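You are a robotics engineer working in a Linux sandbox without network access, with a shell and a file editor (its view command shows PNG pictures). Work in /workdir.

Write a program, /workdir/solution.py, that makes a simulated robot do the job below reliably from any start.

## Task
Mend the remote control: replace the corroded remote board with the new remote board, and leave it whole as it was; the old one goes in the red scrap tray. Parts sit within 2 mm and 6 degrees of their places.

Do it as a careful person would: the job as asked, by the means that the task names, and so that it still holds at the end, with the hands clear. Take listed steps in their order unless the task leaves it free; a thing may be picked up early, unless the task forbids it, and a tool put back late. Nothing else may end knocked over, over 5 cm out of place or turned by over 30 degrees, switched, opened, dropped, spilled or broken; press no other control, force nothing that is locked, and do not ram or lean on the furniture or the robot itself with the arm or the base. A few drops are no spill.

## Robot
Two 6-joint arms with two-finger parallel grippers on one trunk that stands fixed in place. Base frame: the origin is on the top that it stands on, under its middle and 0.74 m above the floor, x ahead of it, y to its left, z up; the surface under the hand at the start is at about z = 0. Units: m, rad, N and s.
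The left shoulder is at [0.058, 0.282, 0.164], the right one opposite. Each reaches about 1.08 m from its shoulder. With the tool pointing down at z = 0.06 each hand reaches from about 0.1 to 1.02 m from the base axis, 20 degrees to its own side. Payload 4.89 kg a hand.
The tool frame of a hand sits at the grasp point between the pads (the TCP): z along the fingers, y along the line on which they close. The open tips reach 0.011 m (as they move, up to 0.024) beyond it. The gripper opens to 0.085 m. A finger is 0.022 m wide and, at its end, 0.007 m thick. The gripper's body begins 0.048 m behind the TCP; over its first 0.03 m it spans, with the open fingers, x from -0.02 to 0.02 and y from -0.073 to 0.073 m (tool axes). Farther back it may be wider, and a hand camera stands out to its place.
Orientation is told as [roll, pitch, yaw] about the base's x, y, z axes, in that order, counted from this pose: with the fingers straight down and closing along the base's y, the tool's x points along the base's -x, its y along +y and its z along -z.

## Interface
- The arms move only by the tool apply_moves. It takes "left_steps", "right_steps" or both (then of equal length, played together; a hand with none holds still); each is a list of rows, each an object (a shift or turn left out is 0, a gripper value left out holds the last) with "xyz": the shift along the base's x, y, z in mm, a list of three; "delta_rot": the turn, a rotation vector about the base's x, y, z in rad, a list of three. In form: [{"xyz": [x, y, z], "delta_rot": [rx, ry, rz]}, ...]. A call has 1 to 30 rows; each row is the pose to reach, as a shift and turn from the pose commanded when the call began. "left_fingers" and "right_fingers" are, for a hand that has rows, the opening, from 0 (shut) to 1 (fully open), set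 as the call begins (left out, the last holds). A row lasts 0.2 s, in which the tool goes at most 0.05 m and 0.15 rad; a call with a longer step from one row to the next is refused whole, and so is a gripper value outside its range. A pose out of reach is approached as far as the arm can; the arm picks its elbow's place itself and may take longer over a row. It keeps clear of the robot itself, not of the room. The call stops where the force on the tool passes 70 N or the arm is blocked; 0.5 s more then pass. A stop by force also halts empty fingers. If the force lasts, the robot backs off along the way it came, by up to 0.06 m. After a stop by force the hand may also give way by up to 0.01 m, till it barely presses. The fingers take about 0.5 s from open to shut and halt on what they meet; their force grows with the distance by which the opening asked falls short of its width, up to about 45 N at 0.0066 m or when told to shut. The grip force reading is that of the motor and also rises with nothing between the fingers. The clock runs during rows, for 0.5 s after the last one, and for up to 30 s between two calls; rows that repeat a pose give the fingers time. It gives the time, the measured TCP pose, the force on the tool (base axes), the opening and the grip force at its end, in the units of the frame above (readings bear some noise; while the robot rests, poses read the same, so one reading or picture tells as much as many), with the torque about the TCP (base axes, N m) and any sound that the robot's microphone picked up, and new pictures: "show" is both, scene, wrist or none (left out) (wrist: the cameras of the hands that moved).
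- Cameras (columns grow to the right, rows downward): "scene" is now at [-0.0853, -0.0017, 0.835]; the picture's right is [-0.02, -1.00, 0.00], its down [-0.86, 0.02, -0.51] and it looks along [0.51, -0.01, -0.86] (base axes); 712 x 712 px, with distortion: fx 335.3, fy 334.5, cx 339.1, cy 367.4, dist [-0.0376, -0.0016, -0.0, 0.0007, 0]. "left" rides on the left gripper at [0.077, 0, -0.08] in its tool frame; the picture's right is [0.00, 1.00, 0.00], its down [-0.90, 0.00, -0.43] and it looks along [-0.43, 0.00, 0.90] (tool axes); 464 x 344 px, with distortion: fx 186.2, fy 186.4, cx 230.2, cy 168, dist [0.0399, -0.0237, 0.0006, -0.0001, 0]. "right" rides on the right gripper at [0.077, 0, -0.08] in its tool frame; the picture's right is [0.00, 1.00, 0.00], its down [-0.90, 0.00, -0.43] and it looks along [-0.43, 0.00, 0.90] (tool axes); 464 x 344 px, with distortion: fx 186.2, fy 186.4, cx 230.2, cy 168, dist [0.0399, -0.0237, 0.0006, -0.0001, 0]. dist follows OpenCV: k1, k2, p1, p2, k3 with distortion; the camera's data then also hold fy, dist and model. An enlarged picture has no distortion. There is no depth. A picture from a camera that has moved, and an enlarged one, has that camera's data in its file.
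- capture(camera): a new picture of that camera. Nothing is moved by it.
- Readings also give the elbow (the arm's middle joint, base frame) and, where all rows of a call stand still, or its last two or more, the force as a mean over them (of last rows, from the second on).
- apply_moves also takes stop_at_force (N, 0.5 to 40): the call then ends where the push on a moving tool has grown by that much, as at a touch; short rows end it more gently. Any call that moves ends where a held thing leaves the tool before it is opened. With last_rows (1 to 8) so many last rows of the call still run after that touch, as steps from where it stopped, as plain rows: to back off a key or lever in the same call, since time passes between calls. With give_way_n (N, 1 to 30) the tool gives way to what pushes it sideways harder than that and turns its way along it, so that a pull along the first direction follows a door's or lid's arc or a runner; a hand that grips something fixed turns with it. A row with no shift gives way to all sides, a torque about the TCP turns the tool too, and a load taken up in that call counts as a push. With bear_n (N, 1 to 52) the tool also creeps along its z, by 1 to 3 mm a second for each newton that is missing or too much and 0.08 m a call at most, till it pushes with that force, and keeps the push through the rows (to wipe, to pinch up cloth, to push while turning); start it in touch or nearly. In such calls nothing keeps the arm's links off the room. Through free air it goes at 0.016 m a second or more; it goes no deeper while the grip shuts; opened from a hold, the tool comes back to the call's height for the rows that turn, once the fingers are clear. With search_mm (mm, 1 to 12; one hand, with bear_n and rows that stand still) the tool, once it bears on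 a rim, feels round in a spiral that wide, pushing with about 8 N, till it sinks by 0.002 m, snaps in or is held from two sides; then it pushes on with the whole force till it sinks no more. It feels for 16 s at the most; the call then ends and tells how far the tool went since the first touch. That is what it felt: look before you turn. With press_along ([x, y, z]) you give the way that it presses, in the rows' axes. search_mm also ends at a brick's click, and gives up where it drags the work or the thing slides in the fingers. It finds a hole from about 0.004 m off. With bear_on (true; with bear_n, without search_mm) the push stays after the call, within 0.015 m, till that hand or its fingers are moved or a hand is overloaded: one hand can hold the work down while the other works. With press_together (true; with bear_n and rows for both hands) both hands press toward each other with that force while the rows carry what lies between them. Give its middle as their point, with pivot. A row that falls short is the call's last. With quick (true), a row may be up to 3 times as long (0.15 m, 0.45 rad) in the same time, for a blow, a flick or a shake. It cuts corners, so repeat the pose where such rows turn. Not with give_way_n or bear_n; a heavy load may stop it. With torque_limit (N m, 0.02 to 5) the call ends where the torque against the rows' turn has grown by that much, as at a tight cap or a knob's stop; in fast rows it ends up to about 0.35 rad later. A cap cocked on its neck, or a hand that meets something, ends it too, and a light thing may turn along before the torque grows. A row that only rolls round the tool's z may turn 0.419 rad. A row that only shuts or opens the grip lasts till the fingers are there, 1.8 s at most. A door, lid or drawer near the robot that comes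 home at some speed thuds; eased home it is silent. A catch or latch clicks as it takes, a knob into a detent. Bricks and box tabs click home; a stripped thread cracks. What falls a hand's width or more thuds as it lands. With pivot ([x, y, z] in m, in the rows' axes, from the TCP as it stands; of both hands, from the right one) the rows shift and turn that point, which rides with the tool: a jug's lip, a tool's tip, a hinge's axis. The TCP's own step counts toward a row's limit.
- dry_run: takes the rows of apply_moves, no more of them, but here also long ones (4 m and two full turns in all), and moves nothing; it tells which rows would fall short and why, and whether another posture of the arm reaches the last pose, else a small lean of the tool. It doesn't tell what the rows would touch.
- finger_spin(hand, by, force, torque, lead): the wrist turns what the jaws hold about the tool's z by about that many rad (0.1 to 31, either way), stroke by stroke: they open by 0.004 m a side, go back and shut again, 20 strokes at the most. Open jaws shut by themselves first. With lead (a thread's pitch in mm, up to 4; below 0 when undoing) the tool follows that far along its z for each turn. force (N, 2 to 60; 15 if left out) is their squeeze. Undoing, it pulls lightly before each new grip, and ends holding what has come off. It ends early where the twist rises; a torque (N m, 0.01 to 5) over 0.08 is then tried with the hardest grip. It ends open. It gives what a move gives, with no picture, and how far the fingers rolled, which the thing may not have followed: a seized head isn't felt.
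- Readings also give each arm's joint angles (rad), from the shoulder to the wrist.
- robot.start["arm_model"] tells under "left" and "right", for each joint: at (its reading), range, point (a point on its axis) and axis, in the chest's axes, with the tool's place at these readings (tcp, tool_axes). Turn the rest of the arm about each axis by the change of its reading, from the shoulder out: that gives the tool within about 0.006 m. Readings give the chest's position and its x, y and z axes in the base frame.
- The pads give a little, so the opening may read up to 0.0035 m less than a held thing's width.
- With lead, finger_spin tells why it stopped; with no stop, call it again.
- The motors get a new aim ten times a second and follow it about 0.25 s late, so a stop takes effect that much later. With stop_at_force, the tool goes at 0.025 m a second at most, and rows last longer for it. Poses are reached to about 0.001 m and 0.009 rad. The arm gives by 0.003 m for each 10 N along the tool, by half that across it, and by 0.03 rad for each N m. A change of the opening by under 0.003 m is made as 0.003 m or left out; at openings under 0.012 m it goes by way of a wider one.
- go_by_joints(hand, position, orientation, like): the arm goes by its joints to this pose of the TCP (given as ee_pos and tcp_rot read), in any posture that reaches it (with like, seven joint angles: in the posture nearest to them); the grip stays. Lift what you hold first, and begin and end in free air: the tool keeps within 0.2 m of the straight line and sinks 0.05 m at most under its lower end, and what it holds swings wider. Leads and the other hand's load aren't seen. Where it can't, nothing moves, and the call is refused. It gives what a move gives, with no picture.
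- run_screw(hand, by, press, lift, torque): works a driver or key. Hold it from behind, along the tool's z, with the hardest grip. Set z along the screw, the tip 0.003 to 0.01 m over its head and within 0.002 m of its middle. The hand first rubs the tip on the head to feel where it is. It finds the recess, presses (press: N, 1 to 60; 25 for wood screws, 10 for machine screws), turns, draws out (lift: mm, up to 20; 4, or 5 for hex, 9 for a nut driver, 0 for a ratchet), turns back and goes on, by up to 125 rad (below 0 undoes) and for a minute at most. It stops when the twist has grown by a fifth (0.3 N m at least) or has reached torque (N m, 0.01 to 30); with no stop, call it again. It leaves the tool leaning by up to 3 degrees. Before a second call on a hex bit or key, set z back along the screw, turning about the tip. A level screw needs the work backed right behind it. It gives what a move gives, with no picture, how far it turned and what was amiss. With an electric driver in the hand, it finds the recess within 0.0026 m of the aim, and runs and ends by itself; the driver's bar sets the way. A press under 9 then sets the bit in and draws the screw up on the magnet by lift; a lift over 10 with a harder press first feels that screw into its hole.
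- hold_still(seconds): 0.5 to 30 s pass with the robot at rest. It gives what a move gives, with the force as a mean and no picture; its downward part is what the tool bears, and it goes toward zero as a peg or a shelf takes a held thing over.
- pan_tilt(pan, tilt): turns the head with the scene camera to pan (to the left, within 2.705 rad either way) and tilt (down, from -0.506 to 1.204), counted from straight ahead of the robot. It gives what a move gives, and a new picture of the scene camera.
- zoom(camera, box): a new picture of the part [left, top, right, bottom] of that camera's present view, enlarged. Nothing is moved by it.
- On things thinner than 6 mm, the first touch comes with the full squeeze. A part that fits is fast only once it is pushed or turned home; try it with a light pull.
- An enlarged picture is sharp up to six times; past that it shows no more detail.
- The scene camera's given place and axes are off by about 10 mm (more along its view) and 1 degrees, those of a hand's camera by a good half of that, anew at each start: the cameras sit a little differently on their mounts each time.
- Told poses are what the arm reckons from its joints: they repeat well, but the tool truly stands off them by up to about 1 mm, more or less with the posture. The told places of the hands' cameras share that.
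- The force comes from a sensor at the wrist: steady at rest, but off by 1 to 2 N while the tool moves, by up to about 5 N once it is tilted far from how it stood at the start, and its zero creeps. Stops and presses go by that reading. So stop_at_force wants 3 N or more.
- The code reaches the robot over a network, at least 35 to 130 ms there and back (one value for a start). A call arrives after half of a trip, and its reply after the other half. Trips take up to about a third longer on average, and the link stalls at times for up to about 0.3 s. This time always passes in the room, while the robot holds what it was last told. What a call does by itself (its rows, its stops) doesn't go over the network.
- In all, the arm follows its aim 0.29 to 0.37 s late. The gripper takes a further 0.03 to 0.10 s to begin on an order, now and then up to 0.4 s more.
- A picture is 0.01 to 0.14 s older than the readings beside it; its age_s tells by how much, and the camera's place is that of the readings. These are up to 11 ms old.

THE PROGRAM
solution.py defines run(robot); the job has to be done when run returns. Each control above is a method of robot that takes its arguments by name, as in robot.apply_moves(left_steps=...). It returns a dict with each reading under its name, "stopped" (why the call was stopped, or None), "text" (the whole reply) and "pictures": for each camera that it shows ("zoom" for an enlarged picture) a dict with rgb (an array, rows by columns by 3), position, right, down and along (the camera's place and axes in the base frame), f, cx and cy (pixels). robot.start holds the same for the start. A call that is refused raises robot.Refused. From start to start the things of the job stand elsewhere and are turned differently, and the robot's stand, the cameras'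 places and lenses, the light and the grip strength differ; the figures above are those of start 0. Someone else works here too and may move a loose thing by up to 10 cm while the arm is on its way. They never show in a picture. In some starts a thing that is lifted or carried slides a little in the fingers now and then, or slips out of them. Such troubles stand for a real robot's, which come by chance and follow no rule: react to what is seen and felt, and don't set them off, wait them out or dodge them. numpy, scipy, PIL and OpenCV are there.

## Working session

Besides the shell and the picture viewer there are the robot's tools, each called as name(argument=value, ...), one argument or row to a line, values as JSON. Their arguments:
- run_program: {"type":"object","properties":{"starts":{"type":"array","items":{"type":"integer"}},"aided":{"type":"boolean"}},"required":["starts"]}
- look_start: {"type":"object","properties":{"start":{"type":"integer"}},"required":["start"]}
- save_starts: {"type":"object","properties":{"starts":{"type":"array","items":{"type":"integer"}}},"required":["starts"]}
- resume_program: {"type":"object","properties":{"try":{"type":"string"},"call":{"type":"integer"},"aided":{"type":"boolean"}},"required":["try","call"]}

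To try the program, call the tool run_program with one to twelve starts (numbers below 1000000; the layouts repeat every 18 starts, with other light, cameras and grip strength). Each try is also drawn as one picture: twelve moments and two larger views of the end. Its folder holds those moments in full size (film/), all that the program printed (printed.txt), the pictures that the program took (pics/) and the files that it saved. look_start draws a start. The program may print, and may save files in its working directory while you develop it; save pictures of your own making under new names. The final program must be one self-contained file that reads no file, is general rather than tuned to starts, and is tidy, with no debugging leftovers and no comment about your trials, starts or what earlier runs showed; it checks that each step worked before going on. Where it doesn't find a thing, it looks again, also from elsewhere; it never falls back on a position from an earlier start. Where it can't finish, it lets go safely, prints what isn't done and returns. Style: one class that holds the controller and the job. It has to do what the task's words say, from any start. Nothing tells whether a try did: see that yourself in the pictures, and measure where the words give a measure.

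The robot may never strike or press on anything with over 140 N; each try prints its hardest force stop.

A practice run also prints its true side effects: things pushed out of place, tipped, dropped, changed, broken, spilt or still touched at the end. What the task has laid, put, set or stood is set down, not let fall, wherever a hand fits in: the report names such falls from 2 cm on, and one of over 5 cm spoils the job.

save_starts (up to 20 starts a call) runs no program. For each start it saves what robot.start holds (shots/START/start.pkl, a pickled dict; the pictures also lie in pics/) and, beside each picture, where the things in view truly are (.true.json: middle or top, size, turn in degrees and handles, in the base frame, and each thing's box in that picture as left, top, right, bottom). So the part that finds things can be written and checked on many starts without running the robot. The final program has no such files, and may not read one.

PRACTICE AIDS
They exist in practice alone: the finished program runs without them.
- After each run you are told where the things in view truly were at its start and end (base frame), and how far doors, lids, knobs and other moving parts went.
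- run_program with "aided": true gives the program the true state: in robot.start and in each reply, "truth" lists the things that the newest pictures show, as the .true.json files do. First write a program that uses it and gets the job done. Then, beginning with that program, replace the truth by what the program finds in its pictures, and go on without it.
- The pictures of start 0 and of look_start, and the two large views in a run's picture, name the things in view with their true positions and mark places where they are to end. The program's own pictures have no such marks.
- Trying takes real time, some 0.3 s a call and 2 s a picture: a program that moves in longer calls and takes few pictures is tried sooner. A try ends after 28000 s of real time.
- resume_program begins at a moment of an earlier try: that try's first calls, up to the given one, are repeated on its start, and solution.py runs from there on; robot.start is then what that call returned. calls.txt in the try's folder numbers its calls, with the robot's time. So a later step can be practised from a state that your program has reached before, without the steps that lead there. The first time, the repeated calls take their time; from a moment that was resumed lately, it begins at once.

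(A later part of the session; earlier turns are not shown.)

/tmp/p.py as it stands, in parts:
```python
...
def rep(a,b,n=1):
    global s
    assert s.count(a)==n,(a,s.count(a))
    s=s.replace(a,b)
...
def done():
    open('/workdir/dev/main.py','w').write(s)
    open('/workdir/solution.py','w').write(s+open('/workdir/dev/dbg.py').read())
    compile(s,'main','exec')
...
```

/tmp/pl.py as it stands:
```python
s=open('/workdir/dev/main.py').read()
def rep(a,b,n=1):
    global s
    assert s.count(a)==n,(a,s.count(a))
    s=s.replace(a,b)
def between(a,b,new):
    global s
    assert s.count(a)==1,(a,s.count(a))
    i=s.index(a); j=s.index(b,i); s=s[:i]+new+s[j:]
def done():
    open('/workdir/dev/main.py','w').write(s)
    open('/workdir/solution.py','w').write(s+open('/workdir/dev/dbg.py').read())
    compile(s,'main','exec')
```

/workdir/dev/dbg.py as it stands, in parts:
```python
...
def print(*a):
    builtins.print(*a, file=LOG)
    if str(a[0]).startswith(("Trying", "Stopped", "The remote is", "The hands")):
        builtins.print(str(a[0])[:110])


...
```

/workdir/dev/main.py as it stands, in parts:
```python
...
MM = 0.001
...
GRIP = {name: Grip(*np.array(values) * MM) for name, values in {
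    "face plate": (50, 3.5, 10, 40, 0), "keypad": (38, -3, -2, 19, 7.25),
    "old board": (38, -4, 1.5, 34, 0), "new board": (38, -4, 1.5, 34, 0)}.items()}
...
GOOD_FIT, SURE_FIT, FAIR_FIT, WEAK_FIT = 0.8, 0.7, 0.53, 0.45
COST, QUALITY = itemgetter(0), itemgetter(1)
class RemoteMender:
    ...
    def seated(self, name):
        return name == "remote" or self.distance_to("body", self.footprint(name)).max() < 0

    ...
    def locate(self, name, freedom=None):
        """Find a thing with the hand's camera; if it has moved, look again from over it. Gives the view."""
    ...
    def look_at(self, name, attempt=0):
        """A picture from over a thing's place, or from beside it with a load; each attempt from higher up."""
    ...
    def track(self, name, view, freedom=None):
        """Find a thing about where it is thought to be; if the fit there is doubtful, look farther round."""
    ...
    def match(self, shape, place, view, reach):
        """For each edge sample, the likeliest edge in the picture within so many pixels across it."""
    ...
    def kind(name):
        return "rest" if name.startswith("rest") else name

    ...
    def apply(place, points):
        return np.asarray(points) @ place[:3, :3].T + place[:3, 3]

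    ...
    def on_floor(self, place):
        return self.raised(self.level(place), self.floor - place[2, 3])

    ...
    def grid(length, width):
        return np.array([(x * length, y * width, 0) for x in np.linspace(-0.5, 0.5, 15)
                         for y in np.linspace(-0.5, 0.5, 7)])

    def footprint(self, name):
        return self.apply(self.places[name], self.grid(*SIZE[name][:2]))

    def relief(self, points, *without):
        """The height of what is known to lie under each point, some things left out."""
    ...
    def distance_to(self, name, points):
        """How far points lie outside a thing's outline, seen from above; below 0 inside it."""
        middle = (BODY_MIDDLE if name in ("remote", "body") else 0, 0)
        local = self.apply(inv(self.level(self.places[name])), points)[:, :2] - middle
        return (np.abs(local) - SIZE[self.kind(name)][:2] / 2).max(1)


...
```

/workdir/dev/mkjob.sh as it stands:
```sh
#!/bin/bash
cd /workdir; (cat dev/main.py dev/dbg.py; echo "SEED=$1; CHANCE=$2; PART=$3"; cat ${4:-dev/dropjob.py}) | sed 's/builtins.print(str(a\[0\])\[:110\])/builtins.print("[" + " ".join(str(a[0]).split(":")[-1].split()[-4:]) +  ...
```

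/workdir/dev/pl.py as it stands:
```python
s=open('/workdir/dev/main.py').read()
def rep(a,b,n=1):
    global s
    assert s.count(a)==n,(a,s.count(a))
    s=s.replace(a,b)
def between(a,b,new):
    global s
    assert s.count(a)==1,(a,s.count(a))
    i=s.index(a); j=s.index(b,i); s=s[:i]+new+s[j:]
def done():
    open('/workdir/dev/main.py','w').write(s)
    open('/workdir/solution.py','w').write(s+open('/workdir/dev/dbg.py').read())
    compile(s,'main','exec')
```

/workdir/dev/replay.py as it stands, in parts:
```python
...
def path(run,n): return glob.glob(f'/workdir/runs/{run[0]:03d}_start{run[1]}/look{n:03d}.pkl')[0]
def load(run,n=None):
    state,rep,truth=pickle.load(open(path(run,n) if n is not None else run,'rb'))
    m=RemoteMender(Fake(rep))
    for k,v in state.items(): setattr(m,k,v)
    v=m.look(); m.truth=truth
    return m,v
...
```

```bash
cd /workdir; cat dev/pl.py - > /tmp/p.py <<'EOF'
rep(''', seen=seen, close=hit & close,
            dark=hit & (colours[:, 0, 0] < 0.6 * colours[:, -1].max(1)))
''',''', seen=seen, close=hit & close)
''')
rep('''        if shape.black and found.dark.sum() < 0.25 * len(found.points):
            return place, 0
''','')
rep('''            shapes[name] = SimpleNamespace(
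                points=points * MM, normals=normals, cues=cues, groups=groups, black=name == "body")
''','''            shapes[name] = SimpleNamespace(points=points * MM, normals=normals, cues=cues, groups=groups)
''')
rep('''        """A weak fit far off the job board, or where the other board lies, shows something else."""
''','''        """A fit where another thing is known to lie, or a weak one far off the job board, shows something else."""
        if name == "body" and norm((place - self.places[name])[:2, 3]) > 0.01:
            under = self.relief(self.apply(place, self.grid(0.1, 0.03)), name, self.held, *self.parts_in_body())
            if under.max() > self.floor + MM:
                return False
''')
rep('''            # What lies in it has moved with it.
            for part in [part for part in GRIP if self.seated(part)]:
''','''            for part in self.parts_in_body():
''')
rep('''        return name == "remote" or self.distance_to("body", self.footprint(name)).max() < 0
''','''        return name == "remote" or self.distance_to("body", self.footprint(name)).max() < 0

    def parts_in_body(self):
        return [part for part in GRIP if self.seated(part)]
''')
done()
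EOF
python3 /tmp/p.py; awk 'length>120{print FILENAME": "FNR": "length}' dev/main.py; dev/mkjob.sh 1 0.7 '[]' dev/shift.py; diff dev/main_v6.py dev/main.py | head -220
```

```text
63c63
< GOOD_FIT, FAIR_FIT, WEAK_FIT = 0.8, 0.53, 0.45
---
> GOOD_FIT, SURE_FIT, FAIR_FIT, WEAK_FIT = 0.8, 0.7, 0.53, 0.45
132c132
<             if quality > 0.7 and all(norm((place - other)[:2, 3]) > 0.06 for other in rests):
---
>             if quality > SURE_FIT and all(norm((place - other)[:2, 3]) > 0.06 for other in rests):
144,147c144
<         spot = self.free_spot(name)
<         if self.over_body():
<             self.pass_battery_end(spot)
<         self.set_down(spot)
---
>         self.set_down(self.free_spot(name))
219a217
>         part = self.places[name] if name == "keypad" else self.facing(self.places[name], self.places["body"])
223d220
<         part = self.places[name] if name == "keypad" else self.facing(self.places[name], seat)
230,231d226
<         if self.held is None:
<             self.track("body", self.look_at("body"))
233d227
<         self.pass_battery_end(self.held_pose())
249,256d242
<     def pass_battery_end(self, outside):
<         """To or from a place beyond the tall battery end, the load goes over it lengthwise."""
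<         body = self.places["body"]
<         if self.apply(inv(body), outside[:3, 3])[0] > BATTERY_END:
<             tool = self.tool_for(body @ self.pose((SIZE["body"][0] - BODY_MIDDLE, 0, CARRY_HEIGHT)))
<             if self.in_reach(tool):
<                 self.travel(tool)
< 
324a311,313
>         if name != "remote":
>             # The body may have been moved; it may also be hidden by a fallen part.
>             self.track("body", self.look_at("body"))
329d317
<         seated = name == "remote" or self.distance_to("body", self.footprint(name)).max() < 0
331c319
<         if grip is None or (self.misses % 4 == 0 and not seated):
---
>         if grip is None or (self.misses % 4 == 0 and not self.seated(name)):
357a346,351
>     def seated(self, name):
>         return name == "remote" or self.distance_to("body", self.footprint(name)).max() < 0
> 
>     def parts_in_body(self):
>         return [part for part in GRIP if self.seated(part)]
> 
784c778
<         """Find a thing with the hand's camera; if it has gone, search for it first. Gives the view."""
---
>         """Find a thing with the hand's camera; if it has moved, look again from over it. Gives the view."""
786c780
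<             view = self.look_at(name, attempt)
---
>             expected, view = self.places[name], self.look_at(name, attempt)
788,789c782,784
<                 return view
<             if not self.search(name, view, self.places[name]) and attempt:
---
>                 if norm((self.places[name] - expected)[:2, 3]) < 0.035 or attempt > 2:
>                     return view
>             elif attempt:
811c806,808
<                 if self.search(name, view):
---
>                 found = self.sweep(name, view, WORK_ZONE, [np.mean(self.heights(name))], LOOSE)
>                 # From far off, even a weak sign of a lost thing is worth a closer look.
>                 if self.accept(name, found, WEAK_FIT if name in self.places else FAIR_FIT):
836,838c833,835
<     def search(self, name, view, near=None):
<         """Look for a thing in any position, around a place or in the whole work zone."""
<         x0, x1, y0, y1 = WORK_ZONE
---
>     def sweep(self, name, view, zone, heights, freedom):
>         """Fits of a thing that may lie anywhere in a zone, turned any way."""
>         x0, x1, y0, y1 = zone
840,841d836
<         if near is not None:
<             middle, span = near[:2, 3], (0.13, 0.13)
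846d840
<         heights = self.heights(name) if near is not None else [np.mean(self.heights(name))]
848,851c842,843
<                  for hit in self.find(self.shapes[kind], self.pose((*middle, z)), view, span, turns, LOOSE, cell, 6)]
<         # From far off, even a weak sign of a lost thing is worth a closer look.
<         needed = WEAK_FIT if near is None and name in self.places else FAIR_FIT
<         return self.accept(name, found + self.find_fallen(name, found, view), needed)
---
>                  for hit in self.find(self.shapes[kind], self.pose((*middle, z)), view, span, turns, freedom, cell, 6)]
>         return found + self.find_fallen(name, found, view)
854c846
<         """Find a thing within a few centimetres of where it is thought to be."""
---
>         """Find a thing about where it is thought to be; if the fit there is doubtful, look farther round."""
865c857,861
<         return self.accept(name, found + self.find_fallen(name, found, view), FAIR_FIT)
---
>         found += self.find_fallen(name, found, view)
>         if max(map(QUALITY, found)) < SURE_FIT:
>             zone = np.repeat(guess[:2, 3], 2) + (-0.13, 0.13, -0.13, 0.13)
>             found += self.sweep(name, view, zone, self.heights(name), freedom)
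>         return self.accept(name, found, FAIR_FIT)
884,886c880,883
<         known = self.places[name]
<         found = self.find(self.shapes[name], known, view, (0.018, 0.004), [0], freedom)
<         return bool(found) and norm((found[0][0] - known)[:3, 3]) < 3 * MM and self.accept(name, found, WEAK_FIT)
---
>         shape, known = self.shapes[name], self.places[name]
>         found = self.find(shape, known, view, (0.018, 0.004), [0], freedom) + [self.fit(shape, known, view, freedom)]
>         best = max(found, key=QUALITY)
>         return norm((best[0] - known)[:3, 3]) < 3 * MM and self.accept(name, [best], WEAK_FIT)
893a891,893
>         if name == "body":
>             for part in self.parts_in_body():
>                 self.places[part] = place @ inv(self.places["body"]) @ self.places[part]
898c898,902
<         """A weak fit far off the job board, or where the other board lies, shows something else."""
---
>         """A fit where another thing is known to lie, or a weak one far off the job board, shows something else."""
>         if name == "body" and norm((place - self.places[name])[:2, 3]) > 0.01:
>             under = self.relief(self.apply(place, self.grid(0.1, 0.03)), name, self.held, *self.parts_in_body())
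>             if under.max() > self.floor + MM:
>                 return False
```

```bash
cd /workdir; cat > /tmp/c.py <<'EOF'
import glob,re,os,numpy as np,pickle
D=[]
for d in sorted(glob.glob('/workdir/runs/0[456]*_start*')):
    if not os.path.exists(d+'/log.txt'): continue
    n=0
    for l in open(d+'/log.txt'):
        g=re.match(r'  #(\d+)',l)
        if g: n=int(g.group(1)); continue
        g=re.match(r' ACCEPT \[(.*?)\] (rest .) at \[(.*?)\] yaw (\S+)',l)
        if g and os.path.exists(f'{d}/look{n:03d}.pkl'):
            p=pickle.load(open(f'{d}/look{n:03d}.pkl','rb'))[0]['places'][g.group(2)]
            e=(np.array(list(map(float,g.group(3).split())))/1000-p[:3,3])@p[:3,:3]*1000
            dy=(np.degrees(np.arctan2(p[1,0],p[0,0]))-float(g.group(4))+90)%180-90
            D.append((abs(e[0]),abs(e[1]),abs(dy)))
print(len(D)); print(np.percentile(D,[50,90,99,100],axis=0).round(1))
EOF
python3 /tmp/c.py
```

```text
416
[[ 0.5  0.6  0.1]
 [ 1.5  2.4  0.3]
 [ 2.4  4.7  0.5]
 [15.8 12.4  1.1]]
```

```bash
cd /workdir; cat dev/pl.py - > /tmp/p.py <<'EOF'
rep('''            self.places[f"rest {index}"] = self.on_floor(place)
            if index:
                self.locate(f"rest {index}")
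''','''            name = f"rest {index}"
            self.places[name] = self.on_floor(place)
            if index:
                self.track(name, self.look_at(name))
''')
rep('''        """Find a thing about where it is thought to be; if the fit there is doubtful, look farther round."""''',
'''        """Find a thing about where it is thought to be; a loose one, if in doubt, also farther round."""''')
rep('''        if max(map(QUALITY, found)) < SURE_FIT:
''','''        if max(map(QUALITY, found)) < SURE_FIT and self.kind(name) != "rest":
''')
done()
EOF
python3 /tmp/p.py; dev/mkjob.sh 1 0.7 '[]' dev/shift.py
```

```text
(no output)
```

run_program(
  starts=[18,19,20,21,22,23,25,26,27,30,31,32],
  aided=true,
)

```text
start 18: the program ran to its end; ended at 571 s after 341 calls; force stops 0; side effects: none; picture: runs/067_start18/film.png
truly, at the start (base frame, m): remote body middle [0.224, 0.053, 0.02], turned -93.0 degrees; new remote board middle [0.362, -0.109, 0.016], turned -91.0 degrees; rubber keypad middle [0.225, 0.073, 0.032], turned -93.0 degrees; face plate middle [0.225, 0.073, 0.026], turned -93.0 degrees; red scrap tray top [0.335, 0.116, 0.011], turned -8.0 degrees; remote control leaflet middle [0.573, 0.038, 0.133], turned -91.0 degrees; scrap tray middle [0.335, 0.116, 0.016], turned 172.0 degrees
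truly, at the end (base frame, m): remote body middle [0.223, 0.054, 0.02], turned -93.0 degrees; new remote board middle [0.223, 0.074, 0.026], turned -93.0 degrees; rubber keypad middle [0.224, 0.073, 0.032], turned -93.0 degrees; face plate middle [0.224, 0.074, 0.026], turned -93.0 degrees; corroded remote board middle [0.336, 0.116, 0.012], turned -98.0 degrees; red scrap tray top [0.335, 0.116, 0.011], turned -8.0 degrees; blue t-shirt middle [0.454, 0.701, 0.046], its own corners (two of the hem, then the upper outer ends) [[0.411, 0.603, 0.002], [0.43, 0.635, 0.001], [0.494, 0.605, 0.03], [0.479, 0.605, 0.004]], the middle of its top edge [0.475, 0.76, 0.079], 13% lying open
<remote 6cm #9> <remote 7cm #47> <scrap tray 5cm #144> <new board 4cm #193> <keypad 3cm #229> <body 5cm #252> <body 9cm #294> [in the scrap tray.]

start 19: the program ran to its end; ended at 606 s after 340 calls; force stops 0; side effects: none; picture: runs/067_start19/film.png
truly, at the start (base frame, m): remote body middle [0.338, 0.059, 0.02], turned -130.0 degrees; new remote board middle [0.386, -0.205, 0.016], turned -98.0 degrees; rubber keypad middle [0.351, 0.074, 0.032], turned -130.0 degrees; face plate middle [0.351, 0.074, 0.026], turned -130.0 degrees; red scrap tray top [0.381, 0.22, 0.011], turned 82.0 degrees; remote control leaflet middle [0.625, 0.015, 0.133], turned -90.0 degrees; scrap tray middle [0.381, 0.22, 0.016], turned -98.0 degrees
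truly, at the end (base frame, m): remote body middle [0.338, 0.059, 0.02], turned -130.0 degrees; new remote board middle [0.351, 0.073, 0.026], turned -130.0 degrees; rubber keypad middle [0.351, 0.074, 0.032], turned -130.0 degrees; face plate middle [0.351, 0.074, 0.026], turned -130.0 degrees; corroded remote board middle [0.38, 0.22, 0.012], turned -8.0 degrees; red scrap tray top [0.381, 0.22, 0.011], turned 82.0 degrees; blue t-shirt middle [0.504, 0.651, 0.046], its own corners (two of the hem, then the upper outer ends) [[0.461, 0.553, 0.002], [0.48, 0.585, 0.001], [0.544, 0.555, 0.03], [0.529, 0.555, 0.004]], the middle of its top edge [0.525, 0.71, 0.079], 13% lying open; scrap tray middle [0.381, 0.22, 0.016], turned -98.0 degrees
<new board 6cm #9> <remote 4cm #9> <remote 10cm #51> <body 4cm #87> <body 4cm #148> <scrap tray 6cm #148> <new board 6cm #206> <keypad 5cm #238> <body 6cm #260> <face plate 7cm #285> [in the scrap tray.]

start 20: the program ran to its end; ended at 572 s after 321 calls; force stops 0; side effects: none; picture: runs/067_start20/film.png
truly, at the start (base frame, m): remote body middle [0.237, 0.111, 0.02], turned -45.0 degrees; new remote board middle [0.338, -0.135, 0.016], turned -87.0 degrees; rubber keypad middle [0.223, 0.126, 0.032], turned -45.0 degrees; face plate middle [0.223, 0.126, 0.026], turned -45.0 degrees; red scrap tray top [0.252, 0.281, 0.011], turned 93.0 degrees; remote control leaflet middle [0.516, 0.052, 0.133], turned -88.0 degrees; blue t-shirt middle [0.404, 0.701, 0.046], its own corners (two of the hem, then the upper outer ends) [[0.361, 0.603, 0.002], [0.38, 0.635, 0.001], [0.444, 0.605, 0.03], [0.429, 0.605, 0.004]], the middle of its top edge [0.425, 0.76, 0.079], 13% lying open; job board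 middle [0.253, 0.071, 0.008], turned -87.0 degrees; scrap tray middle [0.252, 0.281, 0.016], turned -87.0 degrees
truly, at the end (base frame, m): remote body middle [0.236, 0.11, 0.02], turned -44.0 degrees; new remote board middle [0.222, 0.124, 0.026], turned -45.0 degrees; rubber keypad middle [0.222, 0.123, 0.032], turned -44.0 degrees; face plate middle [0.221, 0.124, 0.026], turned -44.0 degrees; corroded remote board middle [0.258, 0.282, 0.012], turned 3.0 degrees; red scrap tray top [0.252, 0.281, 0.011], turned 93.0 degrees; blue t-shirt middle [0.404, 0.701, 0.046], its own corners (two of the hem, then the upper outer ends) [[0.361, 0.603, 0.002], [0.38, 0.635, 0.001], [0.444, 0.605, 0.03], [0.429, 0.605, 0.004]], the middle of its top edge [0.425, 0.76, 0.079], 13% lying open; scrap tray middle [0.252, 0.281, 0.016], turned -87.0 degrees
<new board 6cm #10> <remote 7cm #10> <remote 5cm #46> <body 3cm #84> <scrap tray 9cm #146> <body 3cm #210> <keypad 6cm #230> <body 5cm #282> [in the scrap tray.]

start 21: the program ran to its end; ended at 569 s after 340 calls; force stops 0; side effects: none; picture: runs/067_start21/film.png
truly, at the start (base frame, m): remote body middle [0.297, -0.048, 0.02], turned -70.0 degrees; new remote board middle [0.428, -0.211, 0.016], turned -88.0 degrees; rubber keypad middle [0.29, -0.03, 0.032], turned -70.0 degrees; face plate middle [0.29, -0.03, 0.026], turned -70.0 degrees; red scrap tray top [0.345, 0.206, 0.011], turned 92.0 degrees; remote control leaflet middle [0.608, 0.041, 0.133], turned -91.0 degrees; scrap tray middle [0.345, 0.206, 0.016], turned -88.0 degrees; job board middle [0.344, -0.005, 0.008], turned -88.0 degrees
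truly, at the end (base frame, m): remote body middle [0.297, -0.048, 0.02], turned -70.0 degrees; new remote board middle [0.29, -0.029, 0.026], turned -70.0 degrees; rubber keypad middle [0.29, -0.03, 0.032], turned -70.0 degrees; face plate middle [0.29, -0.029, 0.026], turned -70.0 degrees; corroded remote board middle [0.345, 0.206, 0.012], turned 3.0 degrees; red scrap tray top [0.345, 0.206, 0.011], turned 92.0 degrees; blue t-shirt middle [0.503, 0.652, 0.046], its own corners (two of the hem, then the upper outer ends) [[0.461, 0.553, 0.002], [0.479, 0.585, 0.001], [0.543, 0.555, 0.03], [0.529, 0.555, 0.004]], the middle of its top edge [0.525, 0.71, 0.079], 13% lying open; scrap tray middle [0.345, 0.206, 0.016], turned -88.0 degrees
<new board 7cm #10> <remote 7cm #50> <body 10cm #87> <body 6cm #151> <scrap tray 8cm #151> <keypad 5cm #241> <face plate 7cm #279> <body 5cm #302> [in the scrap tray.]

start 22: the program ran to its end; ended at 695 s after 500 calls; force stops 0; side effects: none; picture: runs/067_start22/film.png
truly, at the start (base frame, m): remote body middle [0.238, 0.082, 0.02], turned -91.0 degrees; new remote board middle [0.378, -0.075, 0.016], turned -87.0 degrees; rubber keypad middle [0.238, 0.102, 0.032], turned -91.0 degrees; face plate middle [0.238, 0.102, 0.026], turned -91.0 degrees; red scrap tray top [0.291, 0.341, 0.011], turned 93.0 degrees; remote control leaflet middle [0.573, 0.079, 0.133], turned -91.0 degrees; job board middle [0.292, 0.13, 0.008], turned -87.0 degrees; scrap tray middle [0.291, 0.341, 0.016], turned -87.0 degrees; blue t-shirt middle [0.454, 0.751, 0.046], its own corners (two of the hem, then the upper outer ends) [[0.411, 0.653, 0.002], [0.43, 0.685, 0.001], [0.494, 0.655, 0.03], [0.479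, 0.655, 0.004]], the middle of its top edge [0.475, 0.81, 0.079], 13% lying open
truly, at the end (base frame, m): remote body middle [0.227, 0.082, 0.02], turned -86.0 degrees; new remote board middle [0.378, -0.075, 0.016], turned -87.0 degrees; rubber keypad middle [0.225, 0.101, 0.032], turned -86.0 degrees; face plate middle [0.23, -0.098, 0.013], turned -87.0 degrees; red scrap tray top [0.291, 0.341, 0.011], turned 93.0 degrees; scrap tray middle [0.291, 0.341, 0.016], turned -87.0 degrees; remote control leaflet middle [0.573, 0.079, 0.133], turned -91.0 degrees; blue t-shirt middle [0.454, 0.751, 0.046], its own corners (two of the hem, then the upper outer ends) [[0.411, 0.653, 0.002], [0.43, 0.685, 0.001], [0.494, 0.655, 0.03], [0.479, 0.655, 0.004]], the middle of its top edge [0.475, 0.81, 0.079], 13% lying open
<remote 5cm #47> <body 9cm #82> [close on the keypad.] [close on the keypad.] [close on the keypad.] [be pushed clear first.] [close on the keypad.] [close on the keypad.] [close on the keypad.] [be pushed clear first.] [close on the keypad.] [close on the keypad.] [close on the keypad.] [be pushed clear first.] [close on the keypad.] [close on the keypad.] [close on the keypad.] [be pushed clear first.] [close on the keypad.] [close on the keypad.] [close on the keypad.] [be pushed clear first.] [take the keypad out.]

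start 23: the program ran to its end; ended at 543 s after 328 calls; force stops 0; side effects: none; picture: runs/067_start23/film.png
truly, at the start (base frame, m): remote body middle [0.317, 0.098, 0.02], turned -82.0 degrees; new remote board middle [0.383, -0.136, 0.016], turned -89.0 degrees; rubber keypad middle [0.314, 0.118, 0.032], turned -82.0 degrees; face plate middle [0.314, 0.118, 0.026], turned -82.0 degrees; red scrap tray top [0.308, 0.282, 0.011], turned 91.0 degrees; remote control leaflet middle [0.548, 0.092, 0.133], turned -91.0 degrees; blue t-shirt middle [0.454, 0.701, 0.046], its own corners (two of the hem, then the upper outer ends) [[0.411, 0.603, 0.002], [0.43, 0.635, 0.001], [0.494, 0.605, 0.03], [0.479, 0.605, 0.004]], the middle of its top edge [0.475, 0.76, 0.079], 13% lying open; job board middle [0.303, 0.072, 0.008], turned -89.0 degrees; scrap tray middle [0.308, 0.282, 0.016], turned -89.0 degrees
truly, at the end (base frame, m): remote body middle [0.316, 0.098, 0.02], turned -82.0 degrees; new remote board middle [0.314, 0.117, 0.026], turned -82.0 degrees; rubber keypad middle [0.313, 0.117, 0.032], turned -82.0 degrees; face plate middle [0.313, 0.117, 0.026], turned -82.0 degrees; corroded remote board middle [0.308, 0.282, 0.012], turned 1.0 degrees; red scrap tray top [0.308, 0.282, 0.011], turned 91.0 degrees; scrap tray middle [0.308, 0.282, 0.016], turned -89.0 degrees; blue t-shirt middle [0.454, 0.701, 0.046], its own corners (two of the hem, then the upper outer ends) [[0.411, 0.603, 0.002], [0.43, 0.635, 0.001], [0.494, 0.605, 0.03], [0.479, 0.605, 0.004]], the middle of its top edge [0.475, 0.76, 0.079], 13% lying open; remote control leaflet middle [0.548, 0.092, 0.133], turned -91.0 degrees
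<new board 8cm #10> <remote 10cm #10> <remote 10cm #56> <body 8cm #96> <body 3cm #154> <scrap tray 9cm #154> <new board 5cm #211> <keypad 8cm #244> <face plate 6cm #280> [in the scrap tray.]

start 25: the program ran to its end; ended at 594 s after 320 calls; force stops 0; side effects: none; picture: runs/067_start25/film.png
truly, at the start (base frame, m): remote body middle [0.284, 0.037, 0.02], turned -124.0 degrees; new remote board middle [0.364, -0.142, 0.016], turned -92.0 degrees; rubber keypad middle [0.295, 0.054, 0.032], turned -124.0 degrees; face plate middle [0.295, 0.054, 0.026], turned -124.0 degrees; red scrap tray top [0.31, 0.28, 0.011], turned 88.0 degrees; remote control leaflet middle [0.544, -0.043, 0.133], turned -92.0 degrees; scrap tray middle [0.31, 0.28, 0.016], turned -92.0 degrees; blue t-shirt middle [0.454, 0.701, 0.046], its own corners (two of the hem, then the upper outer ends) [[0.411, 0.603, 0.002], [0.43, 0.635, 0.001], [0.494, 0.605, 0.03], [0.479, 0.605, 0.004]], the middle of its top edge [0.475, 0.76, 0.079], 13% lying open; job board middle [0.295, 0.07, 0.008], turned -92.0 degrees
truly, at the end (base frame, m): remote body middle [0.284, 0.038, 0.02], turned -125.0 degrees; new remote board middle [0.295, 0.055, 0.026], turned -124.0 degrees; rubber keypad middle [0.295, 0.055, 0.032], turned -124.0 degrees; face plate middle [0.295, 0.055, 0.026], turned -124.0 degrees; corroded remote board middle [0.31, 0.28, 0.012], turned -2.0 degrees; red scrap tray top [0.31, 0.28, 0.011], turned 88.0 degrees; scrap tray middle [0.31, 0.28, 0.016], turned -92.0 degrees; blue t-shirt middle [0.454, 0.701, 0.046], its own corners (two of the hem, then the upper outer ends) [[0.411, 0.603, 0.002], [0.43, 0.635, 0.001], [0.494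, 0.605, 0.03], [0.479, 0.605, 0.004]], the middle of its top edge [0.475, 0.76, 0.079], 13% lying open
<new board 7cm #10> <remote 7cm #10> <body 7cm #84> <scrap tray 7cm #139> <scrap tray 9cm #166> <new board 8cm #194> <keypad 10cm #226> <face plate 7cm #263> <body 8cm #282> [in the scrap tray.]

start 26: the program ran to its end; ended at 548 s after 330 calls; force stops 0; side effects: none; picture: runs/067_start26/film.png
truly, at the start (base frame, m): remote body middle [0.259, -0.012, 0.02], turned -90.0 degrees; new remote board middle [0.396, -0.209, 0.016], turned -94.0 degrees; rubber keypad middle [0.259, 0.008, 0.032], turned -90.0 degrees; face plate middle [0.259, 0.008, 0.026], turned -90.0 degrees; red scrap tray top [0.36, 0.214, 0.011], turned 86.0 degrees; remote control leaflet middle [0.625, -0.076, 0.133], turned -90.0 degrees; scrap tray middle [0.36, 0.214, 0.016], turned -94.0 degrees; job board middle [0.336, 0.006, 0.008], turned -94.0 degrees
truly, at the end (base frame, m): remote body middle [0.259, -0.012, 0.02], turned -90.0 degrees; new remote board middle [0.259, 0.007, 0.026], turned -90.0 degrees; rubber keypad middle [0.259, 0.007, 0.032], turned -90.0 degrees; face plate middle [0.259, 0.008, 0.026], turned -90.0 degrees; corroded remote board middle [0.361, 0.215, 0.012], turned -4.0 degrees; red scrap tray top [0.36, 0.214, 0.011], turned 86.0 degrees; blue t-shirt middle [0.504, 0.651, 0.046], its own corners (two of the hem, then the upper outer ends) [[0.461, 0.553, 0.002], [0.48, 0.585, 0.001], [0.544, 0.555, 0.03], [0.529, 0.555, 0.004]], the middle of its top edge [0.525, 0.71, 0.079], 13% lying open; scrap tray middle [0.36, 0.214, 0.016], turned -94.0 degrees
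<new board 6cm #9> <remote 3cm #9> <remote 9cm #51> <new board 8cm #202> <keypad 6cm #236> <face plate 3cm #273> <body 7cm #290> [in the scrap tray.]

start 27: the program ran to its end; ended at 594 s after 341 calls; force stops 0; side effects: none; picture: runs/067_start27/film.png
truly, at the start (base frame, m): remote body middle [0.305, 0.049, 0.02], turned -116.0 degrees; new remote board middle [0.423, -0.212, 0.016], turned -90.0 degrees; rubber keypad middle [0.314, 0.067, 0.032], turned -116.0 degrees; face plate middle [0.314, 0.067, 0.026], turned -116.0 degrees; red scrap tray top [0.356, 0.208, 0.011], turned 90.0 degrees; remote control leaflet middle [0.619, 0.057, 0.133], turned -89.0 degrees; job board middle [0.347, -0.002, 0.008], turned -90.0 degrees; blue t-shirt middle [0.504, 0.651, 0.046], its own corners (two of the hem, then the upper outer ends) [[0.461, 0.553, 0.002], [0.48, 0.585, 0.001], [0.544, 0.555, 0.03], [0.529, 0.555, 0.004]], the middle of its top edge [0.525, 0.71, 0.079], 13% lying open
truly, at the end (base frame, m): remote body middle [0.305, 0.05, 0.02], turned -116.0 degrees; new remote board middle [0.314, 0.068, 0.026], turned -116.0 degrees; rubber keypad middle [0.314, 0.068, 0.032], turned -116.0 degrees; face plate middle [0.314, 0.068, 0.026], turned -116.0 degrees; corroded remote board middle [0.356, 0.208, 0.012], turned 0.0 degrees; red scrap tray top [0.356, 0.208, 0.011], turned 90.0 degrees; blue t-shirt middle [0.504, 0.651, 0.046], its own corners (two of the hem, then the upper outer ends) [[0.461, 0.553, 0.002], [0.48, 0.585, 0.001], [0.544, 0.555, 0.03], [0.529, 0.555, 0.004]], the middle of its top edge [0.525, 0.71, 0.079], 13% lying open; scrap tray middle [0.356, 0.208, 0.016], turned -90.0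 degrees
<remote 5cm #10> <remote 8cm #44> <body 4cm #83> <body 5cm #139> <new board 4cm #184> <body 5cm #203> <body 9cm #250> <face plate 8cm #277> [in the scrap tray.]

start 30: the program ran to its end; ended at 669 s after 502 calls; force stops 0; side effects: none; picture: runs/067_start30/film.png
truly, at the start (base frame, m): remote body middle [0.335, -0.053, 0.02], turned -66.0 degrees; new remote board middle [0.442, -0.197, 0.016], turned -85.0 degrees; rubber keypad middle [0.326, -0.035, 0.032], turned -66.0 degrees; face plate middle [0.326, -0.035, 0.026], turned -66.0 degrees; red scrap tray top [0.344, 0.216, 0.011], turned 95.0 degrees; remote control leaflet middle [0.62, 0.07, 0.133], turned -91.0 degrees; scrap tray middle [0.344, 0.216, 0.016], turned -85.0 degrees; job board middle [0.35, 0.006, 0.008], turned -85.0 degrees
truly, at the end (base frame, m): remote body middle [0.349, -0.048, 0.02], turned -71.0 degrees; new remote board middle [0.442, -0.197, 0.016], turned -85.0 degrees; rubber keypad middle [0.343, -0.029, 0.032], turned -71.0 degrees; face plate middle [0.415, -0.01, 0.013], turned -83.0 degrees; corroded remote board middle [0.342, -0.03, 0.026], turned -71.0 degrees; red scrap tray top [0.344, 0.216, 0.011], turned 95.0 degrees; blue t-shirt middle [0.504, 0.651, 0.046], its own corners (two of the hem, then the upper outer ends) [[0.461, 0.553, 0.002], [0.48, 0.585, 0.001], [0.544, 0.555, 0.03], [0.529, 0.555, 0.004]], the middle of its top edge [0.525, 0.71, 0.079], 13% lying open; scrap tray middle [0.344, 0.216, 0.016], turned -85.0 degrees; remote control leaflet middle [0.62, 0.07, 0.133], turned -91.0 degrees
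<new board 4cm #9> <remote 5cm #9> <remote 5cm #49> <body 6cm #89> [close on the keypad.] [close on the keypad.] [close on the keypad.] [be pushed clear first.] [close on the keypad.] [close on the keypad.] [close on the keypad.] [be pushed clear first.] [close on the keypad.] [close on the keypad.] [close on the keypad.] [be pushed clear first.] [close on the keypad.] [close on the keypad.] [close on the keypad.] [be pushed clear first.] [close on the keypad.] [close on the keypad.] [close on the keypad.] [be pushed clear first.] [take the keypad out.]

start 31: the program ran to its end; ended at 559 s after 349 calls; force stops 0; side effects: none; picture: runs/067_start31/film.png
truly, at the start (base frame, m): remote body middle [0.264, 0.095, 0.02], turned -46.0 degrees; new remote board middle [0.317, -0.149, 0.016], turned -92.0 degrees; rubber keypad middle [0.25, 0.109, 0.032], turned -46.0 degrees; face plate middle [0.25, 0.109, 0.026], turned -46.0 degrees; red scrap tray top [0.265, 0.273, 0.011], turned 88.0 degrees; remote control leaflet middle [0.506, 0.125, 0.133], turned -91.0 degrees; scrap tray middle [0.265, 0.273, 0.016], turned -92.0 degrees; blue t-shirt middle [0.404, 0.701, 0.046], its own corners (two of the hem, then the upper outer ends) [[0.361, 0.603, 0.002], [0.38, 0.635, 0.001], [0.444, 0.605, 0.03], [0.429, 0.605, 0.004]], the middle of its top edge [0.425, 0.76, 0.079], 13% lying open
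truly, at the end (base frame, m): remote body middle [0.263, 0.095, 0.02], turned -45.0 degrees; new remote board middle [0.249, 0.11, 0.026], turned -46.0 degrees; rubber keypad middle [0.249, 0.11, 0.032], turned -46.0 degrees; face plate middle [0.249, 0.109, 0.026], turned -45.0 degrees; corroded remote board middle [0.265, 0.273, 0.012], turned -2.0 degrees; red scrap tray top [0.265, 0.273, 0.011], turned 88.0 degrees; remote control leaflet middle [0.506, 0.125, 0.133], turned -91.0 degrees; scrap tray middle [0.265, 0.273, 0.016], turned -92.0 degrees
<remote 5cm #50> <body 7cm #89> <body 9cm #150> <scrap tray 6cm #150> <scrap tray 10cm #183> <new board 6cm #211> <body 10cm #230> <face plate 6cm #294> [in the scrap tray.]

start 32: the program ran to its end; ended at 634 s after 363 calls; force stops 0; side effects: none; picture: runs/067_start32/film.png
truly, at the start (base frame, m): remote body middle [0.299, -0.008, 0.02], turned -88.0 degrees; new remote board middle [0.444, -0.156, 0.016], turned -86.0 degrees; rubber keypad middle [0.298, 0.012, 0.032], turned -88.0 degrees; face plate middle [0.298, 0.012, 0.026], turned -88.0 degrees; red scrap tray top [0.347, 0.258, 0.011], turned 94.0 degrees; remote control leaflet middle [0.617, 0.072, 0.133], turned -89.0 degrees; scrap tray middle [0.347, 0.258, 0.016], turned -86.0 degrees; job board middle [0.353, 0.048, 0.008], turned -86.0 degrees
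truly, at the end (base frame, m): remote body middle [0.3, -0.008, 0.02], turned -88.0 degrees; new remote board middle [0.3, 0.012, 0.026], turned -88.0 degrees; rubber keypad middle [0.3, 0.012, 0.032], turned -88.0 degrees; face plate middle [0.3, 0.012, 0.026], turned -88.0 degrees; corroded remote board middle [0.348, 0.258, 0.012], turned 5.0 degrees; red scrap tray top [0.348, 0.258, 0.011], turned 94.0 degrees; scrap tray middle [0.348, 0.258, 0.016], turned -86.0 degrees; blue t-shirt middle [0.504, 0.701, 0.046], its own corners (two of the hem, then the upper outer ends) [[0.461, 0.603, 0.002], [0.48, 0.635, 0.001], [0.544, 0.605, 0.03], [0.529, 0.605, 0.004]], the middle of its top edge [0.525, 0.76, 0.079], 13% lying open; remote control leaflet middle [0.617, 0.072, 0.133], turned -89.0 degrees
<new board 5cm #10> <remote 5cm #10> <remote 4cm #53> <body 6cm #89> <body 6cm #142> <new board 8cm #189> [needed a better grip.] <body 5cm #289> <face plate 6cm #310> [in the scrap tray.]
```

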